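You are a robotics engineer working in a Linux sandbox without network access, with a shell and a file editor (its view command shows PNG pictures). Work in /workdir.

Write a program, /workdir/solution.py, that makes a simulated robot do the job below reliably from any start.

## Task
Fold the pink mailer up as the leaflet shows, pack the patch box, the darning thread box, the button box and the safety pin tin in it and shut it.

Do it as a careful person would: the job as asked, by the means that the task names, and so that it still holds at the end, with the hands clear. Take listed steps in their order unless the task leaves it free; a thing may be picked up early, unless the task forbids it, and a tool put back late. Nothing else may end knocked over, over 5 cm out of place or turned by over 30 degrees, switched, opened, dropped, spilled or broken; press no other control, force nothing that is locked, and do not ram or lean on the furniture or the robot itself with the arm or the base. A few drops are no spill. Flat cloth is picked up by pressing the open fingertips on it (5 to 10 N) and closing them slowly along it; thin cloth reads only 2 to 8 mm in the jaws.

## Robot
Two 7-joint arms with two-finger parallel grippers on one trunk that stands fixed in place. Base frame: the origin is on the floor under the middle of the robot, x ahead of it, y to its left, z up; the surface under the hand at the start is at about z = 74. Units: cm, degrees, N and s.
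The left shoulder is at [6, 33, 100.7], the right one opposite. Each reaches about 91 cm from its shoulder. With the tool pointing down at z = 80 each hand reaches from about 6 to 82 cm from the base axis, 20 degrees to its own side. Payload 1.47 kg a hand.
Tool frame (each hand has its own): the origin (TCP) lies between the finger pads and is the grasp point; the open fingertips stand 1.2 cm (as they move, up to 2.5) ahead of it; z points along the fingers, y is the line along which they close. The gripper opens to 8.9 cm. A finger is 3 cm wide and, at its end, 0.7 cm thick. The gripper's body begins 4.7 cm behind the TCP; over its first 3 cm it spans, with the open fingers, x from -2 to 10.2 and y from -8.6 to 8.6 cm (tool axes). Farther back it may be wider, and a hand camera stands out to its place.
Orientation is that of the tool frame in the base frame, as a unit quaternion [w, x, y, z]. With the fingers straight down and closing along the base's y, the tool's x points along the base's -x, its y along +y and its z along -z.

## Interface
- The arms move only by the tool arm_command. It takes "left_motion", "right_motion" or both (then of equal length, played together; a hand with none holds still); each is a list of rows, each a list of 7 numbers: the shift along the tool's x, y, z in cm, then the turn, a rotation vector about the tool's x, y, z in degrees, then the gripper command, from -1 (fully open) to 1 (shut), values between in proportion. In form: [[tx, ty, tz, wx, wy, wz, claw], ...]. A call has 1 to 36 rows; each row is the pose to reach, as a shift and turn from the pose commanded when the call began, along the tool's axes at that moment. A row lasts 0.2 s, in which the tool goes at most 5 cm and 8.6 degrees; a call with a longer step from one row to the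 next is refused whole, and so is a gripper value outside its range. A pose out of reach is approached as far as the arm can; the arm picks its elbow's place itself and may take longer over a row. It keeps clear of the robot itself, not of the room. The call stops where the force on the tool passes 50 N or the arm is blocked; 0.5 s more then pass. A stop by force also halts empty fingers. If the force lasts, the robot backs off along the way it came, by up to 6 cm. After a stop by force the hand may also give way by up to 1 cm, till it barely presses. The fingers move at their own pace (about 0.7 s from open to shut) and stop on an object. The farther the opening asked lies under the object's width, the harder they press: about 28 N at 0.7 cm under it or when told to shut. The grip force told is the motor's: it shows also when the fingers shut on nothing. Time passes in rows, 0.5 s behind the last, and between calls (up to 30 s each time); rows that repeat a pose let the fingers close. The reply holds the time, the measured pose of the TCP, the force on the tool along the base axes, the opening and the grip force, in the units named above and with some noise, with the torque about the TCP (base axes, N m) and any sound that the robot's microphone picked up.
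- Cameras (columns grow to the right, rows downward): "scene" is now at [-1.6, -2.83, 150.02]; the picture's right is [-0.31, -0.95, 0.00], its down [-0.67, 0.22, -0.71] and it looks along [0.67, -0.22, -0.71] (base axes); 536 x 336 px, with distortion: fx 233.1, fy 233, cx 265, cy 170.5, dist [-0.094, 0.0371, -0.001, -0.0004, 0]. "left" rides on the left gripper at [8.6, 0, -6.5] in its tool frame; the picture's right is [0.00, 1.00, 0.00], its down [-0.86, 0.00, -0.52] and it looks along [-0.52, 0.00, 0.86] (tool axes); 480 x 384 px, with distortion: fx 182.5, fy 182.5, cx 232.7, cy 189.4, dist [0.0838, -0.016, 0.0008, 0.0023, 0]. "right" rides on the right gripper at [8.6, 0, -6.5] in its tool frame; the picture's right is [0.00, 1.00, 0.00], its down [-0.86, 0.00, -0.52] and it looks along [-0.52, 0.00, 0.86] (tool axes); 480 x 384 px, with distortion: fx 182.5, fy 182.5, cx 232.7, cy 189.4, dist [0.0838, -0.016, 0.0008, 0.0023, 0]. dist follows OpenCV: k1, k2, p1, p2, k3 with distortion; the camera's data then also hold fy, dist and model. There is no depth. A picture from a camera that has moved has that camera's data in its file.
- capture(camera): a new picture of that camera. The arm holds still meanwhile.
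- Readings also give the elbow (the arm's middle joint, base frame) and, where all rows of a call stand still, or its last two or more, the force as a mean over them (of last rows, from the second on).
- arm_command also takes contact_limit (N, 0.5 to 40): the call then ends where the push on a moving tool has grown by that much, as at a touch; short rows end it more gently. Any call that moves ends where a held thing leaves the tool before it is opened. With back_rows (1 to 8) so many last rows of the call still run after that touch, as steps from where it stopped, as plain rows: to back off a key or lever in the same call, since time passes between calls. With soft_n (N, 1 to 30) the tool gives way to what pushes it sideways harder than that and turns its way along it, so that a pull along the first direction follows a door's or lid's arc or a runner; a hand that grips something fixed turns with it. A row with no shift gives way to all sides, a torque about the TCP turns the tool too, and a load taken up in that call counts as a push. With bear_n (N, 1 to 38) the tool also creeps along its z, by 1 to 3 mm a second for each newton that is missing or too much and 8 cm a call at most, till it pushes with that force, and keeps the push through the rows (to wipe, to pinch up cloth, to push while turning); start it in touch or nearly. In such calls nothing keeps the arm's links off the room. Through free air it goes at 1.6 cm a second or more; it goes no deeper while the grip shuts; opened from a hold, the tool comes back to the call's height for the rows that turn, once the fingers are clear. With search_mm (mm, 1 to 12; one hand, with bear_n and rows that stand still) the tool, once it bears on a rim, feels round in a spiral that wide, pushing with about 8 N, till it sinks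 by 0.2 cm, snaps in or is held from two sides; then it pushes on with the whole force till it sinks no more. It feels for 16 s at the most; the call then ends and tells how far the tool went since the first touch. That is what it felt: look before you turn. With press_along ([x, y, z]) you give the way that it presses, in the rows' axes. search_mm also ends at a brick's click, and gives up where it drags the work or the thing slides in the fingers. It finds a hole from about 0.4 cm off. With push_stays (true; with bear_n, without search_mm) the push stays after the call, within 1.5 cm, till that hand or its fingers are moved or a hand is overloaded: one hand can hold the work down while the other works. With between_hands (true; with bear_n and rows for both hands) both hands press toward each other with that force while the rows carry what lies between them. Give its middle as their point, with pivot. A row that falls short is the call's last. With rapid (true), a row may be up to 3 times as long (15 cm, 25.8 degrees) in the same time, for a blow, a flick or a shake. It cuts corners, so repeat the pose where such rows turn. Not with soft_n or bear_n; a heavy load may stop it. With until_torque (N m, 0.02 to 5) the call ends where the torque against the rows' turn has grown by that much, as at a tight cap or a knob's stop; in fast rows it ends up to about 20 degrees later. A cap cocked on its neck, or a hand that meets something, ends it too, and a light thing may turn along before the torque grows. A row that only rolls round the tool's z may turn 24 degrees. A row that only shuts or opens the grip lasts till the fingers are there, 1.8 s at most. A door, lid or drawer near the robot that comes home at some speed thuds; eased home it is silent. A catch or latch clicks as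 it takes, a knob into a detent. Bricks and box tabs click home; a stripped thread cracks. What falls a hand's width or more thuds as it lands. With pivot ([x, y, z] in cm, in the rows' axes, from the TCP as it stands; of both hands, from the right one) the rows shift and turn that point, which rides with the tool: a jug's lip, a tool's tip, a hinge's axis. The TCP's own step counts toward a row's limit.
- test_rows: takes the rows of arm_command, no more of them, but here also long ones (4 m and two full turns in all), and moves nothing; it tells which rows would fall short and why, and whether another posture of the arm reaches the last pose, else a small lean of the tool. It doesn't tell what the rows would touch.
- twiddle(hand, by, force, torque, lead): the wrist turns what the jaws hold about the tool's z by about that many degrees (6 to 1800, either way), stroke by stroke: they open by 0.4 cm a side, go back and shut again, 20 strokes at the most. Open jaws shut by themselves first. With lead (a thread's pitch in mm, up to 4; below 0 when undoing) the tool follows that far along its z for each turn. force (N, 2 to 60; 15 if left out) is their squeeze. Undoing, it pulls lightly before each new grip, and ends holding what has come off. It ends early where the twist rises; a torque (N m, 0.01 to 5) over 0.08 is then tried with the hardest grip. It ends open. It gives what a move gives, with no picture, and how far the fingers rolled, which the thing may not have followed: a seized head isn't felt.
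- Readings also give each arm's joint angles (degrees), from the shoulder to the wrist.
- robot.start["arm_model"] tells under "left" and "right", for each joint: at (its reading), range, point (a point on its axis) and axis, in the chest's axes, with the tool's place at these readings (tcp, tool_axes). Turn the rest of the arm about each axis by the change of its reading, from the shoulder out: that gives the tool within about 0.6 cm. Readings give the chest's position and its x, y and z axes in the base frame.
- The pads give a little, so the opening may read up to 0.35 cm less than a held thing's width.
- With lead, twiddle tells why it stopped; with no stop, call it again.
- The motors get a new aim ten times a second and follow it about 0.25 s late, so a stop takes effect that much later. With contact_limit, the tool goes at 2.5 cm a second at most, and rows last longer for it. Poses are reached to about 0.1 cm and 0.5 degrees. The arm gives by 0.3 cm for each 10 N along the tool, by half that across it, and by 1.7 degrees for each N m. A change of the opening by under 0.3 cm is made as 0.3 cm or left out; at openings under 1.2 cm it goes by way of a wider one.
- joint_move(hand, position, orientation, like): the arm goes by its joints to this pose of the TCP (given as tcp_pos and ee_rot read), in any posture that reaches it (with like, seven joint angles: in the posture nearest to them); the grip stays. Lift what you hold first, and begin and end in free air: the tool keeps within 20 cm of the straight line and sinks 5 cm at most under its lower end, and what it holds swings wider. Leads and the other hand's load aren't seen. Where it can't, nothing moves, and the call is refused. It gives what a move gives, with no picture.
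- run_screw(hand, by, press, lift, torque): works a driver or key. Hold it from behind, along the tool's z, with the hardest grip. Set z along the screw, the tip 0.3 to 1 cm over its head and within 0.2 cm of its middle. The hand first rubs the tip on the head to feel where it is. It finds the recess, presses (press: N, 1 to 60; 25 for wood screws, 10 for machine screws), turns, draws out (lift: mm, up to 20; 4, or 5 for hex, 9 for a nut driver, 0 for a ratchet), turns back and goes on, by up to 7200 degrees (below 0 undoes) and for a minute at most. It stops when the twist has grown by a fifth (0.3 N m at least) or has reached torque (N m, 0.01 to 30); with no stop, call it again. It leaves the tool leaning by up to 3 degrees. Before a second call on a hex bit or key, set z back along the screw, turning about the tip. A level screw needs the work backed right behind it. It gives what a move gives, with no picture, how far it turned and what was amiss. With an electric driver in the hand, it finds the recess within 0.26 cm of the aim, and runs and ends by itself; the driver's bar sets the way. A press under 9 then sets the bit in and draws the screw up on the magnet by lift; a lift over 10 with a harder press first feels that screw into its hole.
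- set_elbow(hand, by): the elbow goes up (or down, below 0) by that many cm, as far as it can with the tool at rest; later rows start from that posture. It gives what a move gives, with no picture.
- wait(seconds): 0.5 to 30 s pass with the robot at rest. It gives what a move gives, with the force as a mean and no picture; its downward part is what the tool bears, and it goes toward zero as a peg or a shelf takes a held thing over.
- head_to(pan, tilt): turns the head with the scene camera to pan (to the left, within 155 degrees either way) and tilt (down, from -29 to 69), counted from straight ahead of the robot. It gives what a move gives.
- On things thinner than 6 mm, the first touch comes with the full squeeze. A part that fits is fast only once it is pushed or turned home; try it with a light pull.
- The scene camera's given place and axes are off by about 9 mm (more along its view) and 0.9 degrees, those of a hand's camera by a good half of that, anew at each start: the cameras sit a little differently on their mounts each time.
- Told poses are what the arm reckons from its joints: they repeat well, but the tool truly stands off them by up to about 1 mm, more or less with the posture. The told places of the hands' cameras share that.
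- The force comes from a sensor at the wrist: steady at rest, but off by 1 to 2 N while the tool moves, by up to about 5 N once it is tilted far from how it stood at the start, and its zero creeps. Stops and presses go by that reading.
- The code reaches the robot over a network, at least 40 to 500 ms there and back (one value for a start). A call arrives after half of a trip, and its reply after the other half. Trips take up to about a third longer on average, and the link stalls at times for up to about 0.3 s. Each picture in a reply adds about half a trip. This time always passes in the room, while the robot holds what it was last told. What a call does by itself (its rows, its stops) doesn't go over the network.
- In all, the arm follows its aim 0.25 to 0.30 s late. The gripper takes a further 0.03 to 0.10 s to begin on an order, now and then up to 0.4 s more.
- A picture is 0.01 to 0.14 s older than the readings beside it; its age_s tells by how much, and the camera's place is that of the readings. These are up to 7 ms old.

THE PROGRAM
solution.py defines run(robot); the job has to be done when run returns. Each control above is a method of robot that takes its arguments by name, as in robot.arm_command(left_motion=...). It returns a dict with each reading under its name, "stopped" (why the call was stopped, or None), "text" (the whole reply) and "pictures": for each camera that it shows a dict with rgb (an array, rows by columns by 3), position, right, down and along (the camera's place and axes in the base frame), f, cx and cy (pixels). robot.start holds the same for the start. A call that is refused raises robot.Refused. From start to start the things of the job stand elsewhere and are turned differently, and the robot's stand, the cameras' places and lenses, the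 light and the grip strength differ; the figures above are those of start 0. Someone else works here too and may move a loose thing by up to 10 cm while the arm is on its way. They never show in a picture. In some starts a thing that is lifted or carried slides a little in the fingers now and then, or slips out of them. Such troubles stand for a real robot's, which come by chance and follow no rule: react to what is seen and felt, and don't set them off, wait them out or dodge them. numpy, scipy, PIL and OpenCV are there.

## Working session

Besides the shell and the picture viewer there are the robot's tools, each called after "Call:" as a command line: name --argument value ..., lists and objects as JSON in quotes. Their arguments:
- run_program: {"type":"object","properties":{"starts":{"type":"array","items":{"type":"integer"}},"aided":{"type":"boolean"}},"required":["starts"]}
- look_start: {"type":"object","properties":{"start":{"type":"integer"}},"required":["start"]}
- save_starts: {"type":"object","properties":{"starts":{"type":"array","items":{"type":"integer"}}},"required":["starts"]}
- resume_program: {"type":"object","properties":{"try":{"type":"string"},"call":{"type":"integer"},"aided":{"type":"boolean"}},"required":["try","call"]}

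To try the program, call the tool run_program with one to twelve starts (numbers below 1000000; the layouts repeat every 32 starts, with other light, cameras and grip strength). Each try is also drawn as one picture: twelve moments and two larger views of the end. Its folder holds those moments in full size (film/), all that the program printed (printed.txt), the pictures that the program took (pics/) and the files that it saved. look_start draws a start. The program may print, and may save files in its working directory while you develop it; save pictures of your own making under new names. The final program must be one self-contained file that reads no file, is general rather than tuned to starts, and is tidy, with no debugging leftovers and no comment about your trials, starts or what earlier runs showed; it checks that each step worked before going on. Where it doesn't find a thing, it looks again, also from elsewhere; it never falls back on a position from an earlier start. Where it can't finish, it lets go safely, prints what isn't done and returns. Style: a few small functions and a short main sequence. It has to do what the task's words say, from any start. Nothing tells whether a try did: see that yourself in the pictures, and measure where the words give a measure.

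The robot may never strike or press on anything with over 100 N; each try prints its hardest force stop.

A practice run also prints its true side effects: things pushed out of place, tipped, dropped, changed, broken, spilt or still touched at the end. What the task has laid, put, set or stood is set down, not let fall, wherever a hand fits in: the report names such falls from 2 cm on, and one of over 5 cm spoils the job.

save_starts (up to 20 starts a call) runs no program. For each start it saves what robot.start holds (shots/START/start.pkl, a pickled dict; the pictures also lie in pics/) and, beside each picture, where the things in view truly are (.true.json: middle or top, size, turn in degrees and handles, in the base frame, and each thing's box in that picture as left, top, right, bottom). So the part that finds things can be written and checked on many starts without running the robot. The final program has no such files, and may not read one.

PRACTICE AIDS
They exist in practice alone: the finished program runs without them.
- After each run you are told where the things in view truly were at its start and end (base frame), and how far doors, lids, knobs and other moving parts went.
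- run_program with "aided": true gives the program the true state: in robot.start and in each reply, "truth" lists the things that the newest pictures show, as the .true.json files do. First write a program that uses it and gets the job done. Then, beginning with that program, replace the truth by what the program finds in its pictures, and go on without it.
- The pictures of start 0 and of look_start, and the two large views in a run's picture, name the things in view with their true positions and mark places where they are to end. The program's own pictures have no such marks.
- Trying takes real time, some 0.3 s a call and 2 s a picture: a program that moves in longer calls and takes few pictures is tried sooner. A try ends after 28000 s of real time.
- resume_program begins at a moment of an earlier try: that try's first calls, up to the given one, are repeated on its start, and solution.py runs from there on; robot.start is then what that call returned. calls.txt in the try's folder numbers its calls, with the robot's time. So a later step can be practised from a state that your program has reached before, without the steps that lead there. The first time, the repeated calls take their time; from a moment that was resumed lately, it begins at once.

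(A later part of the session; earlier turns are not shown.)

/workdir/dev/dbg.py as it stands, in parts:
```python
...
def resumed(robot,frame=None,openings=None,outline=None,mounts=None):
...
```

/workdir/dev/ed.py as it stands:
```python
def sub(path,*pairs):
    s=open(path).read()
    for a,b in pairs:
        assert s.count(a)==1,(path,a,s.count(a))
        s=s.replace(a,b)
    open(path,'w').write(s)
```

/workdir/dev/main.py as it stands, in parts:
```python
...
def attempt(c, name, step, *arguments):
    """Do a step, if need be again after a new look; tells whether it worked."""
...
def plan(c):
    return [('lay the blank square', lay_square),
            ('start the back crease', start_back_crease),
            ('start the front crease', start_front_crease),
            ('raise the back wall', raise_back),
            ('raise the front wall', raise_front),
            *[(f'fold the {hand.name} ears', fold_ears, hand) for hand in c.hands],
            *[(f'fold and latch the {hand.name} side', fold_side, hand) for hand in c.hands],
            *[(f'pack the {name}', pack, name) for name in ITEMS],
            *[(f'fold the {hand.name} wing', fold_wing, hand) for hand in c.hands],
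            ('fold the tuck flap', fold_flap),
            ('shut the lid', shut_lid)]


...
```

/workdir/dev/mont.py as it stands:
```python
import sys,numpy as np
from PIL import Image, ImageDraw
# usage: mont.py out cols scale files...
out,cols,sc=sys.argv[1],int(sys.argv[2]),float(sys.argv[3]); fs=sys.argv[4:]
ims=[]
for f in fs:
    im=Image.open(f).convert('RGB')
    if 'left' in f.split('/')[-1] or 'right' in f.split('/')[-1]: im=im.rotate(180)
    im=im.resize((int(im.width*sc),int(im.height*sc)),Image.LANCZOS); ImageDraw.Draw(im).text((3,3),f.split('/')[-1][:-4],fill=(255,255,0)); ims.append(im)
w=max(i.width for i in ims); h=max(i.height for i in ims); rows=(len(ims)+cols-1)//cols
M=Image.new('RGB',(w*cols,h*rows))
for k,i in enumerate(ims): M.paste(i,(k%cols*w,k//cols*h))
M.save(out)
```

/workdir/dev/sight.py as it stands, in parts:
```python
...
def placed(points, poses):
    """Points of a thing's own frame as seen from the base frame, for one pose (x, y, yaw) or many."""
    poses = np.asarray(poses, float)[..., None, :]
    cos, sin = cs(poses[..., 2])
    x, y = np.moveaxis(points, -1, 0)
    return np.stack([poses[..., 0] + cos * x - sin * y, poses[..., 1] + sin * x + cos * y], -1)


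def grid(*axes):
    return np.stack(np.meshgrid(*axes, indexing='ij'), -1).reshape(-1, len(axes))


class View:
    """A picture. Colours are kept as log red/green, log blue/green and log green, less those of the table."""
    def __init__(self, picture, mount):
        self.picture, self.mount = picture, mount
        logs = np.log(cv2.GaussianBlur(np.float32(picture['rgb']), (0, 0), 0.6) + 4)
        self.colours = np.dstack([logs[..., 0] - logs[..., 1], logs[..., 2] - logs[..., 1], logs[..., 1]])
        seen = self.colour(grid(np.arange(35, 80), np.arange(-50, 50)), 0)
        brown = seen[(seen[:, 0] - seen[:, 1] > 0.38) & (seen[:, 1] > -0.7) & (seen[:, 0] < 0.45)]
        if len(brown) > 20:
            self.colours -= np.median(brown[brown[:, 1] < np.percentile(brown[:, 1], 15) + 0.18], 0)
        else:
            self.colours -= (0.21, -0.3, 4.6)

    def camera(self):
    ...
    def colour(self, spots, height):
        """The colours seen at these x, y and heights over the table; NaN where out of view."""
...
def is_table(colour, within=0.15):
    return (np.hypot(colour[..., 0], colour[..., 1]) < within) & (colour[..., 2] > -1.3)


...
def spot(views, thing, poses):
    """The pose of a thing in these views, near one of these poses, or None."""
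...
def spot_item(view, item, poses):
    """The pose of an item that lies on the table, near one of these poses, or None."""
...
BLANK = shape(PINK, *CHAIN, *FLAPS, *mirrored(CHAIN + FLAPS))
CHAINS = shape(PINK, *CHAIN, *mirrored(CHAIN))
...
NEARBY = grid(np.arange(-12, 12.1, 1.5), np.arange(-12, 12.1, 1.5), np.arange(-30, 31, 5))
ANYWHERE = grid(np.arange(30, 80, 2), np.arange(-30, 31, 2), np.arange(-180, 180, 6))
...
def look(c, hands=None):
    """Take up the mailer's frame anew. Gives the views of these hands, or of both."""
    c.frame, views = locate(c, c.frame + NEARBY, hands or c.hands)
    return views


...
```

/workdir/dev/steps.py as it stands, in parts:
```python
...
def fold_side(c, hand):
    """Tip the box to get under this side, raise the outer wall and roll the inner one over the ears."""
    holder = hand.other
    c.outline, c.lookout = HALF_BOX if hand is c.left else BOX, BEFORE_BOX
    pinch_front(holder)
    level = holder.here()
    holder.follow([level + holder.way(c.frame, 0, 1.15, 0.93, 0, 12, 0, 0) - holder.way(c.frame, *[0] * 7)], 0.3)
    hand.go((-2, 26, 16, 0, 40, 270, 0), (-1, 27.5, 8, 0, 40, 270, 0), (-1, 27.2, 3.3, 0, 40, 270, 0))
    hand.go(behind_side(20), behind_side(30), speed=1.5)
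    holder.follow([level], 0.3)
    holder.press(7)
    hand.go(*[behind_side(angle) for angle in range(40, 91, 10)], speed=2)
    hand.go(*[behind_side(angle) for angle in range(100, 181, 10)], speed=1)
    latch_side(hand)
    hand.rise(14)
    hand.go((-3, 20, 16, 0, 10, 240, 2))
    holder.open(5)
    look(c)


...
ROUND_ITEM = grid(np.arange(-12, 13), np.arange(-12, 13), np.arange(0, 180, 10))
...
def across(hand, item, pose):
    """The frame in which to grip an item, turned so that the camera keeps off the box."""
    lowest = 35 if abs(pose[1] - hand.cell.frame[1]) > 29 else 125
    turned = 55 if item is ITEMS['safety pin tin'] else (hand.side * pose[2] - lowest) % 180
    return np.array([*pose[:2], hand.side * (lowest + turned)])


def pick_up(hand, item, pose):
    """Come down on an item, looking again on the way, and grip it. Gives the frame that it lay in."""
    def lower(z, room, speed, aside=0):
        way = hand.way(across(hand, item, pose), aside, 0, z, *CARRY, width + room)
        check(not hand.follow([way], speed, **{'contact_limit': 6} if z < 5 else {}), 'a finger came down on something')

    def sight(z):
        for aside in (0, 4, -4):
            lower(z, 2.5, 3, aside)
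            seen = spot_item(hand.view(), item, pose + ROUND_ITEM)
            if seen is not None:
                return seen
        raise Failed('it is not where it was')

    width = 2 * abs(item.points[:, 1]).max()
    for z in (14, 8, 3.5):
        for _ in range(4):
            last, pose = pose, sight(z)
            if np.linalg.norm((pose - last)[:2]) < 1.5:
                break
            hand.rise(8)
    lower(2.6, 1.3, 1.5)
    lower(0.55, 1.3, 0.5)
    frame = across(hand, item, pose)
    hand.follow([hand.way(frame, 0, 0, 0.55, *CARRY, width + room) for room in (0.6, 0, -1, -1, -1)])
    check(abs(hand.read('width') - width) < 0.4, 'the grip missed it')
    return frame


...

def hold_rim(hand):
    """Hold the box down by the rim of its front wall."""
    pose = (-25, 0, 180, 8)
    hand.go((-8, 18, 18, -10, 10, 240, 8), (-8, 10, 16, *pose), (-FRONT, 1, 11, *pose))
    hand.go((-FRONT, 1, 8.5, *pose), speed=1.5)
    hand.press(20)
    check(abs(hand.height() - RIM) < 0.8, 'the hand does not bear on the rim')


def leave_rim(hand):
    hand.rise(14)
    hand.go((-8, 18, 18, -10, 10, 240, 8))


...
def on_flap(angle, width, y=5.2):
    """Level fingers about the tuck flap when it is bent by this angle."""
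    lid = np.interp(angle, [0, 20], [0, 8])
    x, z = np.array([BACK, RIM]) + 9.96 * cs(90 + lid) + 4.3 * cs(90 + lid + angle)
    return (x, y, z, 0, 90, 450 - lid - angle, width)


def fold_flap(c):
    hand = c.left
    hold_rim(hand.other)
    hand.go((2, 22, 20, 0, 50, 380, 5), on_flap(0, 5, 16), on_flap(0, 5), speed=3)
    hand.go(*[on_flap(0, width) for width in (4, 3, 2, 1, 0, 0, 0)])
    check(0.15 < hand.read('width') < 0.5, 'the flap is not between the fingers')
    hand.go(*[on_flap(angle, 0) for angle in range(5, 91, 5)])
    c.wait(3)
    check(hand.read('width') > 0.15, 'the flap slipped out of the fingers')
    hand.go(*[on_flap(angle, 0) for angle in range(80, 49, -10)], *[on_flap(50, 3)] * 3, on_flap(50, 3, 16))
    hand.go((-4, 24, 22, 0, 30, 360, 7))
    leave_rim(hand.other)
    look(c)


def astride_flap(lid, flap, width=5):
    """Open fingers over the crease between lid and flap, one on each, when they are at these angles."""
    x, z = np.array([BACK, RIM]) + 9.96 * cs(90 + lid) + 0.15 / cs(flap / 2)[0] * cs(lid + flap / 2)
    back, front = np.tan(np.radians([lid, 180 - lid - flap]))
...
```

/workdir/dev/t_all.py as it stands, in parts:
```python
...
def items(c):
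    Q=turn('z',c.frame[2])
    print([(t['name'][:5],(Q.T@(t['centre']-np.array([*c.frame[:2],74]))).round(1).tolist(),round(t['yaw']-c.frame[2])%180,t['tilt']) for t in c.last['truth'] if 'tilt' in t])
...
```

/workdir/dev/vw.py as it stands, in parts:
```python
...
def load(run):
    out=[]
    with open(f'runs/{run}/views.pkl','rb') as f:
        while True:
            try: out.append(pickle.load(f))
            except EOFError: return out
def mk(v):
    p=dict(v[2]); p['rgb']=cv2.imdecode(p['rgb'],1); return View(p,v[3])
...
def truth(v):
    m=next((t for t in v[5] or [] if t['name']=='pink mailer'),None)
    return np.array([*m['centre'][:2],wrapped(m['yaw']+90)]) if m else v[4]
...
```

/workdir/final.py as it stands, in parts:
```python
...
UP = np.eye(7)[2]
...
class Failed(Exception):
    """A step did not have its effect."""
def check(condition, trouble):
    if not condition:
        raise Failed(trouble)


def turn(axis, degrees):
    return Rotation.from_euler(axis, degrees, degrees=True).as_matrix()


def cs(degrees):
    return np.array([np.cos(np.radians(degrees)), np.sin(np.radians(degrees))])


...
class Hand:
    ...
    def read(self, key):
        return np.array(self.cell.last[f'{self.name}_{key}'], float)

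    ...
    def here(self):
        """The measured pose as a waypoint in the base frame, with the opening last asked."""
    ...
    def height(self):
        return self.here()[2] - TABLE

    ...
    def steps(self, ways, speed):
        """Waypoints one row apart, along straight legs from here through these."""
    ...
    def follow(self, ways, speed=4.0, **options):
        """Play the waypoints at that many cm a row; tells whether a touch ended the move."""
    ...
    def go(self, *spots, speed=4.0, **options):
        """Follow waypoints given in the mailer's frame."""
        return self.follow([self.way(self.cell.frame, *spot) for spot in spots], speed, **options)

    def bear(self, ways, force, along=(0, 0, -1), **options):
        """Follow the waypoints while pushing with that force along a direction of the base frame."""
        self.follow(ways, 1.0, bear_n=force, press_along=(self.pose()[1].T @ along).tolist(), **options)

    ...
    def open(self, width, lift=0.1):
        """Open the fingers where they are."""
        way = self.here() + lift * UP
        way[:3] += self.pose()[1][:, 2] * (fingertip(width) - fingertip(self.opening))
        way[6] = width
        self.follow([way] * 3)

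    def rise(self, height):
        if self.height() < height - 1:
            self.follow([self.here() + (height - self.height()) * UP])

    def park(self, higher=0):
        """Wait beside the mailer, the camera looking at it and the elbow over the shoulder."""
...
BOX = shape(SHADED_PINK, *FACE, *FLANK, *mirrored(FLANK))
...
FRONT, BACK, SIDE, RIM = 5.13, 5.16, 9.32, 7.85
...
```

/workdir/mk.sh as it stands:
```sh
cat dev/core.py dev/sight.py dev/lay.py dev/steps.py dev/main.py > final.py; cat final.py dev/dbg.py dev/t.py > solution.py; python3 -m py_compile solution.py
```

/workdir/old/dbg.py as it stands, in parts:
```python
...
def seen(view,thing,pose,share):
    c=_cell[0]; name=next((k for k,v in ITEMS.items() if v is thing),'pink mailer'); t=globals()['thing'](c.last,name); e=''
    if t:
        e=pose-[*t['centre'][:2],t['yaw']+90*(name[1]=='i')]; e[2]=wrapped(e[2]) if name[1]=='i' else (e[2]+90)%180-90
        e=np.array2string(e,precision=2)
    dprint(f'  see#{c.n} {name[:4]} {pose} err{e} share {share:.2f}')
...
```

Call:
resume_program --try "073_start1012" --call 341

```text
start 1012: the program crashed; ended at 648 s after 0 calls; force stops 0; side effects: none; picture: runs/076_start1012/film.png
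truly, at the start (base frame, cm): pink mailer middle [46.8, 0.0, 74.1], turned -90.0 degrees; patch box middle [53.9, 31.8, 74.8], turned 95.0 degrees; pink mailer inside top [47.2, 0.0, 74.3], turned -90.0 degrees; darning thread box middle [45.4, -39.1, 74.8], turned 116.0 degrees; button box middle [42.6, 39.4, 74.8], turned -50.0 degrees; safety pin tin middle [59.6, -31.6, 74.8], turned -107.0 degrees; pink mailer right back ear middle [55.7, -11.3, 74.1], turned to 0.0 degrees (shut 90.0, open 0.0); pink mailer left outer wall middle [46.8, 13.2, 74.1], turned to -0.0 degrees (shut 90.0, open 0.0); pink mailer right lid wing middle [64.5, -11.0, 74.1], turned to 0.0 degrees (shut 90.0, open 0.0); pink mailer left wall top middle [46.8, 17.4, 74.1], turned to 0.0 degrees (shut 90.0, open 0.0); pink mailer right inner wall middle [46.8, -21.5, 74.1], turned to 0.0 degrees (shut 90.0, open 0.0); pink mailer right wall top middle [46.8, -17.4, 74.1], turned to 0.0 degrees (shut 90.0, open 0.0); pink mailer left front ear middle [37.9, 11.3, 74.1], turned to -0.0 degrees (shut 90.0, open 0.0); pink mailer left inner wall middle [46.8, 21.5, 74.1], turned to 0.0 degrees (shut 90.0, open 0.0); pink mailer right outer wall middle [46.8, -13.2, 74.1], turned to -0.0 degrees (shut 90.0, open 0.0); pink mailer left back ear middle [55.6, 11.3, 74.1], turned to 0.0 degrees (shut 90.0, open 0.0)
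truly, at the end (base frame, cm): pink mailer middle [46.7, -0.2, 74.1], turned -92.0 degrees; patch box middle [46.9, 0.0, 75.1], turned -2.0 degrees; pink mailer inside top [47.1, -0.2, 74.3], turned -92.0 degrees; darning thread box middle [47.1, 0.0, 76.7], turned 178.0 degrees; button box middle [46.8, -0.1, 78.4], turned 178.0 degrees; safety pin tin middle [47.1, 0.0, 80.0], turned -19.0 degrees; pink mailer right wall top middle [46.4, -9.2, 81.9], turned to 88.6 degrees (shut 90.0, open 0.0); pink mailer right lid wing middle [51.3, -11.4, 86.7], turned to 0.3 degrees (shut 90.0, open 0.0); pink mailer right front ear middle [43.6, -9.1, 77.8], turned to 89.5 degrees (shut 90.0, open 0.0); pink mailer right outer wall middle [46.4, -9.6, 78.0], turned to 89.7 degrees (shut 90.0, open 0.0); pink mailer right inner wall middle [46.4, -8.8, 78.1], turned to 90.9 degrees (shut 90.0, open 0.0); pink mailer tuck flap middle [51.6, -0.4, 95.3], turned to 0.9 degrees (shut 90.0, open 0.0); pink mailer right back ear middle [49.2, -9.3, 77.8], turned to 89.5 degrees (shut 90.0, open 0.0); pink mailer lid middle [51.7, -0.4, 86.8], turned to -0.3 degrees (shut 90.0, open 0.0); pink mailer left lid wing middle [49.1, 7.8, 86.7], turned to 92.4 degrees (shut 90.0, open 0.0); pink mailer front wall middle [41.6, 0.0, 78.0], turned to 90.8 degrees (shut 90.0, open 0.0)
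truly, parts that move: pink mailer right back ear turns from 90 (shut) to 0 (open) degrees: 0 at the start, -68.2 to 147.2 on the way, 89.5 at the end; pink mailer left outer wall turns from 90 (shut) to 0 (open) degrees: -0 at the start, -0 to 90.3 on the way, 89.7 at the end; pink mailer right lid wing turns from 90 (shut) to 0 (open) degrees: 0 at the start, 0 to 0.3 on the way, 0.3 at the end; pink mailer left wall top turns from 90 (shut) to 0 (open) degrees: 0 at the start, 0 to 97.5 on the way, 89.3 at the end; pink mailer right inner wall turns from 90 (shut) to 0 (open) degrees: 0 at the start, 0 to 109.1 on the way, 90.9 at the end; pink mailer right wall top turns from 90 (shut) to 0 (open) degrees: 0 at the start, -1 to 98 on the way, 88.6 at the end; pink mailer left front ear turns from 90 (shut) to 0 (open) degrees: -0 at the start, -24.2 to 147.2 on the way, 89.5 at the end; pink mailer left inner wall turns from 90 (shut) to 0 (open) degrees: 0 at the start, 0 to 109.4 on the way, 90.2 at the end
left [ 47.3  23.9  92.    1.4  35.  358.1   6. ] [  2.8  -4.1  -8.4 130.7  38.3  64.5 -27.9] [  9.1  33.6 130.3]
right [  38.9  -12.2   90.8  -15.4   -6.8 -222.8    7.9] [-89.7  40.6 125.5 150.  -50.6  49.8 -66.6] [ 10.3 -49.7 124.9]
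0.0, -0.03]
right_width: 7.91
right_gripper_force: 0.0
right_joint angles: [-89.7, 40.6, 125.5, 150.0, -50.6, 49.8, -66.6]
right_elbow: [10.28, -49.71, 124.88]
right joints allow a turn about the tool's z of: [270.0, -120.0]
the right forearm leant on something, up to 43 N
chest position: [-0.0, 0.0, 100.71]
chest axes: [[1.0, 0.0, 0.0], [0.0, 1.0, -0.0001], [0.0, 0.0001, 1.0]]
head pan, tilt: [-1.4, 54.1]
hardest press of base, trunk or arm so far: 35 N
stops so far: 1
stopped in row 8 (right hand): the arm was blocked (forearm on something outside); the commanded pose is now the measured one
Traceback (most recent call last):
  File "solution.py", line 1180, in run
    print([(j['range']) for j in robot.start['arm_model']['right']['joints']] if 'arm_model' in robot.start else robot.start.keys())
                                 ~~~~~~~~~~~~~~~~~~~~~~~~~~~~~~~~~^^^^^^^^^^
KeyError: 'joints'
```

```bash
cd /workdir; cat > dev/t.py <<'EOF'
def run(robot):
    c=resumed(robot,(46.7,-0.2,-2),None,BOX); h=c.right
    def P(t): print(t,h.here().round().astype(int),h.read('joint angles').round().astype(int),h.read('elbow').round().astype(int))
    P('start')
    pose = (-25, 0, 180, 8)
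    h.go((-8, 18, 18, -10, 10, 240, 8), (-8, 10, 16, *pose), (-FRONT, 1, 11, *pose)); P('in')
    h.go((-FRONT, 1, 14, *pose)); P('up')
    h.park(); P('park')
    for w in [(-8, 18, 18, -10, 10, 240, 8), (-8, 14, 17, -17,5,210,8),(-8, 10, 16, *pose), (-FRONT, 1, 11, *pose)]:
        h.go(w); P('step')
    h.park(); P('park')
    for k in range(2):
        h.go((-6, 15, 18, -5, 15, 235, 8), (-5, 8, 15, -15,0,180,8), (-FRONT, 1, 11, *pose)); P('in2')
        h.go((-FRONT, 1, 14, *pose)); P('up')
        h.go((-5, 8, 15, -15,0,180,8),(-6, 15, 18, -5, 15, 235, 8)); P('out2')
        h.park(); P('park')
EOF
sh mk.sh
```

```text
(no output)
```

Call:
resume_program --try "073_start1012" --call 329

```text
start 1012: the program ran to its end; ended at 648 s after 17 calls; force stops 0; side effects: none; picture: runs/077_start1012/film.png
truly, at the start (base frame, cm): pink mailer middle [46.8, 0.0, 74.1], turned -90.0 degrees; patch box middle [53.9, 31.8, 74.8], turned 95.0 degrees; pink mailer inside top [47.2, 0.0, 74.3], turned -90.0 degrees; darning thread box middle [45.4, -39.1, 74.8], turned 116.0 degrees; button box middle [42.6, 39.4, 74.8], turned -50.0 degrees; safety pin tin middle [59.6, -31.6, 74.8], turned -107.0 degrees; pink mailer right back ear middle [55.7, -11.3, 74.1], turned to 0.0 degrees (shut 90.0, open 0.0); pink mailer left outer wall middle [46.8, 13.2, 74.1], turned to -0.0 degrees (shut 90.0, open 0.0); pink mailer right lid wing middle [64.5, -11.0, 74.1], turned to 0.0 degrees (shut 90.0, open 0.0); pink mailer left wall top middle [46.8, 17.4, 74.1], turned to 0.0 degrees (shut 90.0, open 0.0); pink mailer right inner wall middle [46.8, -21.5, 74.1], turned to 0.0 degrees (shut 90.0, open 0.0); pink mailer right wall top middle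 [46.8, -17.4, 74.1], turned to 0.0 degrees (shut 90.0, open 0.0); pink mailer left front ear middle [37.9, 11.3, 74.1], turned to -0.0 degrees (shut 90.0, open 0.0); pink mailer left inner wall middle [46.8, 21.5, 74.1], turned to 0.0 degrees (shut 90.0, open 0.0); pink mailer right outer wall middle [46.8, -13.2, 74.1], turned to -0.0 degrees (shut 90.0, open 0.0); pink mailer left back ear middle [55.6, 11.3, 74.1], turned to 0.0 degrees (shut 90.0, open 0.0)
truly, at the end (base frame, cm): pink mailer middle [46.6, -0.4, 74.1], turned -91.0 degrees; patch box middle [46.8, -0.2, 75.1], turned -1.0 degrees; pink mailer inside top [47.0, -0.4, 74.3], turned -91.0 degrees; darning thread box middle [47.0, -0.1, 76.7], turned 179.0 degrees; button box middle [46.8, -0.2, 78.4], turned 179.0 degrees; safety pin tin middle [47.1, -0.1, 80.0], turned -18.0 degrees; pink mailer right wall top middle [46.4, -9.4, 81.9], turned to 89.7 degrees (shut 90.0, open 0.0); pink mailer right lid wing middle [51.6, -11.5, 86.7], turned to 0.3 degrees (shut 90.0, open 0.0); pink mailer left lid wing middle [52.1, 10.6, 86.7], turned to 0.3 degrees (shut 90.0, open 0.0); pink mailer left wall top middle [46.8, 8.7, 81.8], turned to 90.4 degrees (shut 90.0, open 0.0); pink mailer right front ear middle [43.5, -9.3, 77.8], turned to 89.5 degrees (shut 90.0, open 0.0); pink mailer right outer wall middle [46.4, -9.7, 78.0], turned to 89.6 degrees (shut 90.0, open 0.0); pink mailer left front ear middle [43.9, 8.7, 77.8], turned to 89.5 degrees (shut 90.0, open 0.0); pink mailer right inner wall middle [46.4, -9.0, 78.1], turned to 89.8 degrees (shut 90.0, open 0.0); pink mailer left outer wall middle [46.8, 9.0, 78.0], turned to 89.6 degrees (shut 90.0, open 0.0); pink mailer left inner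 wall middle [46.8, 8.3, 78.1], turned to 89.1 degrees (shut 90.0, open 0.0)
truly, parts that move: pink mailer right back ear turns from 90 (shut) to 0 (open) degrees: 0 at the start, -68.2 to 147.2 on the way, 89.5 at the end; pink mailer left outer wall turns from 90 (shut) to 0 (open) degrees: -0 at the start, -0 to 90.3 on the way, 89.6 at the end; pink mailer right lid wing turns from 90 (shut) to 0 (open) degrees: 0 at the start, 0 to 0.3 on the way, 0.3 at the end; pink mailer left wall top turns from 90 (shut) to 0 (open) degrees: 0 at the start, 0 to 97.5 on the way, 90.4 at the end; pink mailer right inner wall turns from 90 (shut) to 0 (open) degrees: 0 at the start, 0 to 109.1 on the way, 89.8 at the end; pink mailer right wall top turns from 90 (shut) to 0 (open) degrees: 0 at the start, -1 to 98 on the way, 89.7 at the end; pink mailer left front ear turns from 90 (shut) to 0 (open) degrees: -0 at the start, -24.2 to 147.2 on the way, 89.5 at the end; pink mailer left inner wall turns from 90 (shut) to 0 (open) degrees: 0 at the start, 0 to 109.4 on the way, 89.1 at the end
start [  36  -17   93   -1  -30 -272    6] [  -1  -32   11  153   42   60 -102] [ -5 -32 128]
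in [  42   -1   85  -25    1 -182    8] [-27   9  75 137 -52  35 -90] [ 14 -31 129]
up [  42   -1   88  -25    1 -182    8] [ -27   -8   74  138  -24   29 -110] [  6 -27 130]
park [  36  -17   93   -1  -30 -272    8] [  -2  -31   12  153   42   59 -102] [ -5 -32 128]
step [  38  -18   92  -10  -10 -242    8] [   0  -33   22  154   25   46 -113] [ -6 -31 128]
step [  38  -14   91  -17   -5 -212    8] [   5  -32   30  156   17   36 -127] [ -6 -31 128]
step [  38  -10   90  -25    1 -182    8] [   4  -27   40  155    0   29 -135] [ -4 -30 129]
step [  42   -1   85  -25    1 -182    8] [ -56   -8  102  140  -28   25 -106] [  7 -26 130]
park [  36  -17   93   -1  -30 -272    8] [  -2  -31   11  153   42   59 -103] [ -5 -32 128]
in2 [  41   -1   85  -25    1 -182    8] [  3   3  44 138 -44  30 -95] [ 11 -29 130]
up [  42   -1   88  -25    1 -182    8] [   3   -3   44  138  -33   32 -104] [  8 -29 130]
out2 [  40  -15   92   -5  -15 -237    8] [   2  -23   20  147   27   48 -119] [ -1 -31 130]
park [  36  -17   93   -1  -30 -272    8] [  -1  -31   10  153   42   59 -102] [ -5 -32 128]
in2 [  42   -1   85  -25    1 -182    8] [  1   3  46 138 -45  30 -94] [ 11 -29 130]
up [  41   -1   88  -25    1 -182    8] [   1   -3   46  138  -33   32 -104] [  8 -29 130]
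out2 [  40  -15   92   -6  -15 -237    8] [   1  -23   20  147   27   48 -120] [ -1 -31 130]
park [  36  -17   93   -1  -30 -272    8] [  -2  -31   11  153   42   59 -103] [ -4 -32 128]
```

```bash
cd /workdir; cat > dev/e15.py <<'EOF'
import glob,collections,numpy as np,sys
S=collections.defaultdict(list)
for d in sorted(sum([glob.glob(f'runs/{p}*/trace.txt') for p in sys.argv[1:]],[])):
    T=[eval(l) for l in open(d)]
    for a,t in zip(T,T[1:]):
        for k in range(2):
            if t[1]!='capture' and np.abs(np.array(t[2][k][1])-a[2][k][1]).max()>1:
                q=t[2][k][1]; e=t[2][k][2]; S['LR'[k],t[4]].append((q[3],(1-2*k)*e[1],abs(q[0]),e[0],d[5:18]))
for k,L in sorted(S.items()):
    A=np.array([l[:4] for l in L])
    if A[:,0].max()>154 or A[:,1].max()>39: print(k,len(L),'q4',A[:,0].max(),'out',np.percentile(A[:,1],[50,100]).round(),'q1',A[:,2].max(),'x',A[:,3].min(),L[A[:,1].argmax()][4])
EOF
python3 dev/e15.py 066 067 068 069 070 071 074
```

```text
('L', 'carry<pack') 220 q4 160.4 out [30. 37.] q1 43.4 x -1.12 068_start41/t
('L', 'fold_ear<fold_ears') 216 q4 157.3 out [30. 35.] q1 28.2 x 13.91 066_start56/t
('L', 'leave_rim<fold_wing') 37 q4 156.9 out [33. 38.] q1 19.3 x -7.58 068_start41/t
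('L', 'lower<pick_up') 287 q4 158.6 out [32. 37.] q1 22.4 x -1.3 068_start58/t
('L', 'pack') 139 q4 157.8 out [32. 38.] q1 38.6 x -7.1 068_start41/t
('L', 'park<find_item') 85 q4 155.4 out [34. 39.] q1 24.1 x -5.82 068_start58/t
('L', 'park<locate') 643 q4 154.8 out [35. 39.] q1 43.1 x -6.39 068_start58/t
('L', 'pick_up<pack') 86 q4 156.5 out [30. 35.] q1 16.9 x 9.2 074_start1018
('L', 'push_blank<lay_square') 234 q4 162.4 out [29. 38.] q1 50.9 x 7.2 070_start65/t
('L', 'raise_front') 110 q4 160.4 out [21. 55.] q1 78.6 x -7.11 068_start41/t
('L', 'rise<leave_rim') 73 q4 154.5 out [29. 33.] q1 30.0 x 2.39 068_start41/t
('L', 'start_back_crease') 38 q4 154.9 out [29. 35.] q1 43.0 x -5.4 070_start65/t
('L', 'start_front_crease') 148 q4 172.3 out [28. 44.] q1 88.2 x -10.8 068_start41/t
('R', 'carry<carry') 6 q4 162.8 out [33. 36.] q1 34.6 x -2.79 067_start53/t
('R', 'carry<pack') 219 q4 165.8 out [31. 38.] q1 41.8 x -4.7 071_start102/
('R', 'fold_ear<fold_ears') 216 q4 158.2 out [32. 39.] q1 30.6 x 13.21 070_start108/
('R', 'fold_ears') 108 q4 156.5 out [34. 35.] q1 34.7 x -1.09 070_start67/t
('R', 'hold_rim<fold_flap') 74 q4 158.3 out [29. 32.] q1 28.7 x 0.3 068_start70/t
('R', 'hold_rim<fold_wing') 74 q4 158.3 out [29. 32.] q1 28.3 x 0.11 068_start70/t
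('R', 'leave_rim<fold_flap') 37 q4 162.9 out [33. 38.] q1 17.2 x -11.21 068_start70/t
('R', 'leave_rim<fold_wing') 37 q4 162.7 out [33. 38.] q1 19.7 x -11.21 068_start70/t
('R', 'lower<pick_up') 280 q4 169.6 out [32. 40.] q1 19.8 x -5.89 071_start102/
('R', 'pack') 144 q4 168.2 out [33. 38.] q1 43.4 x -10.6 066_start54/t
('R', 'park<find_item') 88 q4 158.4 out [35. 38.] q1 22.3 x -8.19 068_start62/t
('R', 'park<let_go') 16 q4 158.6 out [35. 38.] q1 32.1 x -8.61 066_start54/t
('R', 'park<locate') 594 q4 157.9 out [35. 39.] q1 36.6 x -8.49 068_start62/t
('R', 'pick_up<pack') 96 q4 168.9 out [33. 37.] q1 18.8 x 4.1 066_start45/t
('R', 'pinch_front<fold_side') 80 q4 154.2 out [31. 37.] q1 41.8 x 2.5 066_start45/t
('R', 'press<hold_rim') 139 q4 157.7 out [29. 32.] q1 34.1 x 3.08 070_start66/t
('R', 'push_blank<lay_square') 222 q4 165.8 out [30. 39.] q1 40.3 x 3.4 071_start77/t
('R', 'rise<leave_rim') 143 q4 158.0 out [29. 34.] q1 33.9 x -2.01 068_start70/t
```

```bash
cd /workdir; ls runs/073_start1018/pics | grep png | sort -n | tail -62 | head -24 | tr '\n' ' '; grep -n "capture" runs/073_start1018/calls.txt | tail -62 | head -24 | cut -d: -f2 | awk '{printf "%s:%s ",$1,$2}'; echo; grep -h "left the tool" runs/0[67]*/log.txt | grep -i "carry\|set_down" | wc -l;  for f in $(grep -l "carry.*left the tool" runs/0[67]*/log.txt); do echo $f $(grep -B1 "carry.*left the tool" $f | cut -c1-95 | sed 's/stopped in//; s/: the held.*//; s/F\[.*\]//' | tr '\n' ' '); done
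```

```text
207_left.png 208_right.png 239_left.png 240_right.png 272_left.png 273_right.png 274_left.png 275_right.png 277_left.png 280_left.png 283_left.png 285_left.png 288_left.png 296_left.png 297_right.png 299_left.png 301_left.png 302_right.png 303_left.png 304_right.png 306_left.png 309_left.png 313_left.png 315_left.png 170:415.1 171:415.6 200:484.8 201:485.2 230:552.7 231:553.1 232:553.7 233:554.2 235:557.3 238:562.8 241:568.6 243:570.8 245:574.4 253:586.6 254:587.0 256:590.1 258:592.4 259:592.9 260:593.5 261:593.9 263:597.0 266:602.5 269:608.1 271:610.3 
9
runs/068_start60/log.txt #309 carry<pack R[ -0.4 -33.9 10.7] !309 carry<pack heard: thud | row 6 (right hand)
runs/068_start62/log.txt #260 carry<pack R[ -3.2 -34.9 10.6] !260 carry<pack heard: thud | row 5 (right hand)
runs/070_start64/log.txt #335 carry<pack R[ 10.7 -26.4 10.7] !335 carry<pack heard: thud | row 4 (right hand)
runs/070_start67/log.txt #237 carry<pack L[-2. 22.8 11. ] !237 carry<pack row 19 (left hand) -- #313 carry<pack L[-3.1 5. 11. ] !313 carry<pack row 9 (left hand)
runs/070_start72/log.txt #230 carry<pack L[-3.1 22.1 11.1] !230 carry<pack row 22 (left hand)
runs/071_start102/log.txt #268 carry<pack R[ 7.6 -37.6 10.5] !268 carry<pack heard: thud | row 5 (right hand)
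runs/071_start64/log.txt #293 carry<pack L[ 0.4 30. 10.5] !293 carry<pack heard: thud | row 6 (left hand)
runs/071_start77/log.txt #346 carry<pack L[-0.7 12.4 10.4] !346 carry<pack heard: thud | row 4 (left hand)
```

```bash
cd /workdir; P=runs/073_start1018/pics; python3 dev/mont.py tmp/m.png 4 0.62 $P/280_left.png $P/283_left.png $P/285_left.png $P/288_left.png $P/306_left.png $P/309_left.png $P/313_left.png $P/315_left.png; sed -n 245,256p runs/073_start1018/calls.txt | tr '\n' ';'
```

```text
245 574.4 s capture;246 576.2 s arm_command;247 578.2 s arm_command;248 580.3 s arm_command;249 582.0 s arm_command;250 583.3 s arm_command;251 584.5 s arm_command;252 586.2 s joint_move;253 586.6 s capture;254 587.0 s capture;255 589.8 s arm_command;256 590.1 s capture;
```

View /workdir/tmp/m.png

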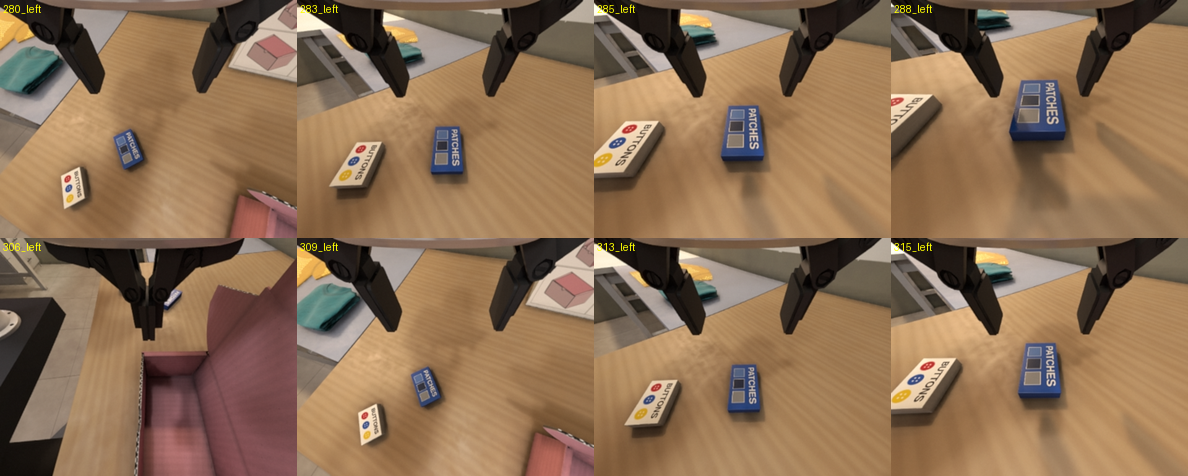

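```bash
cd /workdir; P=runs/073_start1018/pics; L=$(ls $P | grep "left.png" | sort -n | awk -F_ '$1>315' | head -12 | sed "s#^#$P/#"); python3 dev/mont.py tmp/m.png 4 0.55 $L; sed -n 271,284p runs/073_start1018/calls.txt | tr '\n' ';'
```

```text
271 610.3 s capture;272 613.6 s arm_command;273 613.9 s capture;274 615.8 s arm_command;275 621.0 s arm_command;276 621.4 s capture;277 623.2 s arm_command;278 624.8 s arm_command;279 626.9 s arm_command;280 628.8 s joint_move;281 629.1 s capture;282 629.6 s capture;283 630.1 s capture;284 630.6 s capture;
```

View /workdir/tmp/m.png

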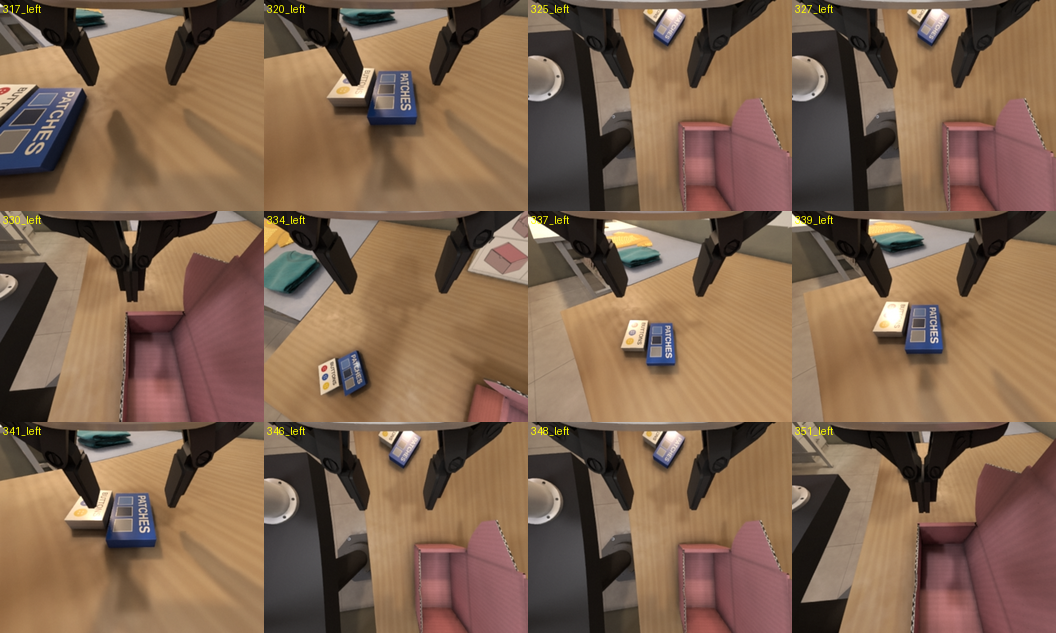

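```bash
cd /workdir; cat > tmp/ed1.py <<'EOF'
exec(open('dev/ed.py').read())
sub('dev/sight.py',("""        brown = seen[(seen[:, 0] - seen[:, 1] > 0.38) & (seen[:, 1] > -0.7) & (seen[:, 0] < 0.45)]
        if len(brown) > 20:
            self.colours -= np.median(brown[brown[:, 1] < np.percentile(brown[:, 1], 15) + 0.18], 0)
        else:
            self.colours -= (0.21, -0.3, 4.6)
""","""        warm = seen[(seen > (0.03, -0.7, 3.6)).all(1) & (seen[:, 0] < 0.45)]
        if len(warm):
            self.colours -= np.median(warm[warm[:, 1] < np.percentile(warm[:, 1], 10) + 0.15], 0)
"""))
sub('dev/steps.py',
("""def pick_up(hand, item, pose):""","""def drag_clear(hand, item, pose):
    \"\"\"Slide an item by its top toward bare table, to make room for the fingers.\"\"\"
    hand.rise(14)
    view = hand.view()
    pose = spot_item(view, item, pose + ROUND_ITEM)
    check(pose is not None, 'it is not where it was')
    shifts = 5 * cs(np.arange(0, 360, 30)).T
    spots, frame = shifts[:, None] + grid(range(-4, 5), range(-9, 10)), across(hand, item, pose)
    free = is_table(view.colour(placed(spots, frame), 0)) | (abs(spots) < abs(item.points).max(0) + 1).all(-1)
    top = hand.way([*pose[:2], 0], 0, 0, 0, -10, 10, 270, 1.5)
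    hand.follow([top + 14 * UP, top + 8 * UP])
    hand.follow([top + 0.5 * UP], 0.4, contact_limit=3)
    way = hand.here()
    way[:2] += turn('z', frame[2])[:2, :2] @ shifts[free.mean(1).argmax()]
    hand.bear([hand.here()] * 3 + [way], 5)


def pick_up(hand, item, pose):"""),
("""        check(not hand.follow([way], speed, **{'contact_limit': 6} if z < 5 else {}), 'a finger came down on something')
""","""        if hand.follow([way], speed, **{'contact_limit': 6} if z < 5 else {}):
            drag_clear(hand, item, pose)
            raise Failed('there was no room for the fingers')
"""),
("""def hold_rim(hand):
    \"\"\"Hold the box down by the rim of its front wall.\"\"\"
    pose = (-25, 0, 180, 8)
    hand.go((-8, 18, 18, -10, 10, 240, 8), (-8, 10, 16, *pose), (-FRONT, 1, 11, *pose))
""","""TO_RIM = [(-6, 15, 18, -5, 15, 235, 8), (-5, 8, 15, -15, 0, 180, 8)]


def hold_rim(hand):
    \"\"\"Hold the box down by the rim of its front wall.\"\"\"
    pose = (-25, 0, 180, 8)
    hand.go(*TO_RIM, (-FRONT, 1, 11, *pose))
"""),
("""    hand.rise(14)
    hand.go((-8, 18, 18, -10, 10, 240, 8))
""","""    hand.rise(14)
    hand.go(*TO_RIM[::-1])
"""),
("""    hand.go(*[on_flap(angle, 0) for angle in range(80, 49, -10)], *[on_flap(50, 3)] * 3, on_flap(50, 3, 16))
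    hand.go((-4, 24, 22, 0, 30, 360, 7))
    leave_rim(hand.other)
    look(c)
""","""    hand.go(*[on_flap(angle, 0) for angle in range(80, 49, -10)], *[on_flap(50, 3)] * 3, on_flap(50, 3, 16))


def leave_flap(c):
    if c.right.height() < 14:
        c.left.go((-4, 24, 22, 0, 30, 360, 7))
        leave_rim(c.right)
    look(c)
"""))
sub('dev/main.py',("""            ('fold the tuck flap', fold_flap),
""","""            ('fold the tuck flap', fold_flap),
            ('clear the hands', leave_flap),
"""))
EOF
python3 tmp/ed1.py; cat > dev/t.py <<'EOF'
def run(robot):
    c=resumed(robot,None,None,BOX)
    for p in plan(c)[9:11]: attempt(c,*p)
EOF
sh mk.sh; cat > dev/e16.py <<'EOF'
import sys
__name__='x'
exec(open('dev/vw.py').read())
import json
for d in sorted(glob.glob('shots/*')):
    s=pickle.load(open(d+'/start.pkl','rb'))
    T=json.load(open(d+'/pics/000_scene.true.json')); T=T if isinstance(T,list) else T.get('things',T)
    m=next((t for t in T if t['name']=='pink mailer'),None)
    p=spot([View(s['pictures']['scene'],np.zeros(6))],BLANK,ANYWHERE)
    print(d[6:],'None' if p is None else '?' if m is None else round(float(np.hypot(*(p[:2]-m['centre'][:2]))),1),end='; ')
V=load('074_start1020'); print()
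for n in (142,144,149):
    v=next(v for v in V if v[0]==n); print(n,spot([mk(v)],CHAINS,v[4]+NEARBY),truth(v))
EOF
python3 dev/e16.py
```

```text
0 2.6; 1 2.3; 10 0.6; 11 1.7; 12 1.6; 13 2.5; 14 1.8; 15 0.7; 16 0.3; 17 1.5; 18 0.1; 19 0.3; 2 2.2; 20 0.2; 2000 1.4; 2001 0.5; 2002 2.8; 2003 1.6; 2004 0.9; 2005 0.3; 2006 1.0; 2007 2.6; 2008 1.6; 2009 1.2; 2010 1.5; 2011 0.5; 2012 2.5; 2013 0.8; 2014 1.3; 2015 0.9; 2016 1.4; 2017 0.2; 2018 2.6; 2019 0.6; 21 1.0; 22 3.0; 23 1.9; 24 0.7; 25 1.7; 26 0.6; 27 3.0; 28 3.5; 29 1.5; 3 2.8; 30 1.4; 31 1.1; 4 1.9; 5 0.5; 6 0.8; 7 1.3; 8 0.4; 9 3.6; 
142 [46.9018763   4.35727937  1.70089301] [46.8  4.6  1. ]
144 [46.87730931  4.38312206  1.70632727] [46.8  4.6  1. ]
149 [46.60552319  4.32268506  2.04389827] [46.9  4.5  1. ]
```

Call:
resume_program --try "073_start1018" --call 282 --aided true

```text
start 1018: the program ran to its end; ended at 783 s after 87 calls; force stops 0; side effects: none; picture: runs/078_start1018/film.png
truly, at the start (base frame, cm): pink mailer middle [51.8, 16.8, 74.1], turned -148.0 degrees; patch box middle [54.8, 40.2, 74.8], turned -117.0 degrees; pink mailer inside top [52.0, 16.4, 74.3], turned -148.0 degrees; darning thread box middle [46.2, -29.0, 74.8], turned 55.0 degrees; button box middle [41.2, 49.3, 74.8], turned -132.0 degrees; safety pin tin middle [57.7, -25.0, 74.8], turned -22.0 degrees; pink mailer left front ear middle [56.7, 30.3, 74.1], turned to -0.0 degrees (shut 90.0, open 0.0); pink mailer front wall middle [47.1, 24.4, 74.1], turned to 0.0 degrees (shut 90.0, open 0.0); pink mailer right back ear middle [46.9, 3.3, 74.1], turned to 0.0 degrees (shut 90.0, open 0.0); pink mailer right inner wall middle [33.6, 5.4, 74.1], turned to 0.0 degrees (shut 90.0, open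 0.0); pink mailer right wall top middle [37.1, 7.6, 74.1], turned to 0.0 degrees (shut 90.0, open 0.0); pink mailer right lid wing middle [51.8, -4.1, 74.1], turned to 0.0 degrees (shut 90.0, open 0.0); pink mailer left outer wall middle [63.0, 23.8, 74.1], turned to -0.0 degrees (shut 90.0, open 0.0); pink mailer right outer wall middle [40.6, 9.8, 74.1], turned to -0.0 degrees (shut 90.0, open 0.0); pink mailer right front ear middle [37.6, 18.3, 74.1], turned to -0.0 degrees (shut 90.0, open 0.0); pink mailer left wall top middle [66.6, 26.0, 74.1], turned to 0.0 degrees (shut 90.0, open 0.0)
truly, at the end (base frame, cm): pink mailer middle [48.7, 6.1, 74.1], turned -95.0 degrees; patch box middle [48.7, 6.4, 75.1], turned 175.0 degrees; pink mailer inside top [49.1, 6.1, 74.3], turned -95.0 degrees; darning thread box middle [49.5, 6.2, 76.7], turned 174.0 degrees; button box middle [41.3, 49.2, 74.8], turned -132.0 degrees; safety pin tin middle [57.7, -25.0, 74.8], turned -22.0 degrees; pink mailer left lid wing middle [54.9, 16.6, 86.7], turned to 0.2 degrees (shut 90.0, open 0.0); pink mailer right wall top middle [47.9, -2.9, 81.9], turned to 90.1 degrees (shut 90.0, open 0.0); pink mailer left wall top middle [49.6, 15.1, 81.9], turned to 88.7 degrees (shut 90.0, open 0.0); pink mailer right lid wing middle [52.9, -5.4, 86.7], turned to 0.1 degrees (shut 90.0, open 0.0); pink mailer left front ear middle [46.7, 15.3, 77.8], turned to 89.5 degrees (shut 90.0, open 0.0); pink mailer right outer wall middle [47.8, -3.2, 78.0], turned to 89.6 degrees (shut 90.0, open 0.0); pink mailer left outer wall middle [49.6, 15.4, 78.0], turned to 89.6 degrees (shut 90.0, open 0.0); pink mailer left inner wall middle [49.5, 14.7, 78.1], turned to 90.8 degrees (shut 90.0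, open 0.0); pink mailer left back ear middle [52.4, 14.8, 77.9], turned to 89.5 degrees (shut 90.0, open 0.0); pink mailer tuck flap middle [53.9, 5.6, 95.3], turned to 0.9 degrees (shut 90.0, open 0.0)
truly, parts that move: pink mailer left front ear turns from 90 (shut) to 0 (open) degrees: -0 at the start, -20.9 to 149.4 on the way, 89.5 at the end; pink mailer front wall turns from 90 (shut) to 0 (open) degrees: 0 at the start, 0 to 145.7 on the way, 90.2 at the end; pink mailer right back ear turns from 90 (shut) to 0 (open) degrees: 0 at the start, -68.9 to 145 on the way, 89.5 at the end; pink mailer right inner wall turns from 90 (shut) to 0 (open) degrees: 0 at the start, 0 to 110.1 on the way, 89.3 at the end; pink mailer right wall top turns from 90 (shut) to 0 (open) degrees: 0 at the start, -0.9 to 97.9 on the way, 90.1 at the end; pink mailer right lid wing turns from 90 (shut) to 0 (open) degrees: 0 at the start, 0 to 0.2 on the way, 0.1 at the end; pink mailer left outer wall turns from 90 (shut) to 0 (open) degrees: -0 at the start, -0 to 90.3 on the way, 89.6 at the end; pink mailer right outer wall turns from 90 (shut) to 0 (open) degrees: -0 at the start, -0 to 90.3 on the way, 89.6 at the end
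Trouble trying to pack the patch box: there was no room for the fingers.
```

```bash
cd /workdir; sed -n 14,50p runs/078_start1018/log.txt | cut -c1-130; grep -n "dM" runs/078_start1018/log.txt | cut -c1-150 | head -5
```

```text
  see#14 patc [44.3 44.6 49.8] err[-0.03  0.37  0.75] share 0.83 pick_up<pack
#15 lower<pick_up L[-7.4 37.7  2.6] F[0.4 0.4 0.7]  dM[ 0.2 -0.3 -0.1] tilt0
#16 lower<pick_up L[-7.3 37.6  1.9] F[0.1 0.1 1.8]  dM[ 0.2 -0.3 -0.1] tilt0
#17 rise<drag_clear L[-7.5 37.7 14. ] F[0.3 0.5 0.6]  dM[ 0.2 -0.3 -0.1] tilt0
  see#18 patc [44.4 44.5 49.9] err[0.09 0.33 0.85] share 0.88 drag_clear<lower
#19 drag_clear<lower L[-7.3 37.6  7.9] F[0.4 0.6 0.4]  dM[ 0.2 -0.3 -0.1] tilt0
#20 drag_clear<lower L[-7.3 37.7  2.1] F[0.  0.7 1.1]  dM[ 0.2 -0.3 -0.1] tilt0
#21 drag_clear<lower L[-10.   33.6   2. ] F[1.  1.3 2.9]  dM[ 0.2 -0.3 -0.1] tilt0
#22 rise<let_go L[-10.2  33.5  18.9] F[0.6 0.3 0. ]  dM[ 0.2 -0.3 -0.1] tilt0
#23 park<let_go JM  dM[ 0.2 -0.3 -0.1] tilt0
  see#25 pink [47.8  6.4 -5.9] err[-0.19  0.26  0.14] share 1.00 locate<look
  see#27 pink [47.8  6.4 -5.9] err[-0.21  0.26  0.12] share 1.00 locate<look
#28 showing<showing L[-4.   7.9 14. ] F[0.5 0.3 0.4] 
#30 showing<showing L[-10.1  17.   19.1] F[ 0.9 -0.4 -1. ] 
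  show#30 0.000
#31 find_item<pack L[ 8.1 30.  21.9] F[ 0.4 -0.5 -0.4] 
  see#32 patc [41.9 40.6 51.1] err[0.42 0.06 1.15] share 0.85 find_item<pack
#33 park<find_item JM 
#34 lower<pick_up L[-9.2 33.5 14.1] F[ 0.3 -0.1  0.5] 
  see#35 patc [41.6 40.8 51.4] err[0.1 0.3 1.4] share 0.86 pick_up<pack
#36 lower<pick_up L[-9.7 33.6  8. ] F[0.4 0.3 0.4] 
  see#37 patc [41.5 40.8 51. ] err[0.02 0.34 1.  ] share 0.87 pick_up<pack
#38 lower<pick_up L[-9.8 33.7  3.5] F[0.4 0.1 0.7] 
  see#39 patc [41.5 40.9 51.2] err[-0.02  0.37  1.25] share 0.82 pick_up<pack
#40 lower<pick_up L[-9.8 33.7  2.6] F[0.5 0.3 0.6] 
#41 lower<pick_up L[-9.8 33.7  0.5] F[0.4 0.3 0.8] 
#42 pick_up<pack L[-9.8 33.7  0.6] F[0.7 0.3 0.5] w5.13  held[-0.3  0.1  0.4] yaw-0 tilt0 t697.7
#43 carry<pack L[-9.8 33.7 10.5] F[0.4 0.5 0.4] w5.13  held[-0.3 -0.   0.4] yaw-0 tilt0 t699.6
#44 carry<pack L[-1.4 21.  10.6] F[0.5 0.3 0.3] w5.13  held[-0.3 -0.   0.4] yaw0 tilt1 t702.2
#45 carry<pack L[ 0.2 -0.  10.3] F[0.5 0.8 0.5] w5.13  held[-0.3  0.   0.5] yaw0 tilt0 t704.9
#46 set_down<pack L[0.4 0.1 2. ] F[0.7 0.3 0.3] w5.13  held[-0.3 -0.   0.4] yaw-0 tilt0 t709.4
#47 set_down<pack L[0.5 0.  0.7] F[0.8 0.5 0.8] w5.13  held[-0.4  0.   0.4] yaw-0 tilt0 t711.6
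#48 open<set_down L[ 0.3 -0.   1. ] F[0.5 0.7 0.5] 
#49 rise<set_down L[ 0.4  0.  11.6] F[0.3 0.5 0.6] 
#50 pack L[-7.9 20.  16.1] F[0.4 0.6 0.9] 
#51 park<locate JM 
  see#53 pink [47.8  6.4 -6. ] err[-0.21  0.27  0.01] share 1.00 locate<look
3:#3 showing<showing L[-4.   8.  13.9] F[0.3 0.2 0.2] LWt=89 LbE=90 LfE=90 LiW=91 LoW=90 bW=89 fW=90 dM[ 0.2 -0.3 -0.1] tilt0
4:#5 showing<showing L[-10.   17.   19.1] F[ 1.1 -0.3 -1.3] RWt=90 RfE=90 RiW=89 RoW=90 dM[ 0.2 -0.3 -0.1] tilt0
6:#6 find_item<pack L[ 8.  30.  21.9] F[ 0.4 -0.3 -0.2] RbE=90 dM[ 0.2 -0.3 -0.1] tilt0
8:#8 park<find_item JM  dM[ 0.2 -0.3 -0.1] tilt0
9:#9 lower<pick_up L[-7.1 37.3 14. ] F[0.3 0.4 0.7]  dM[ 0.2 -0.3 -0.1] tilt0
```

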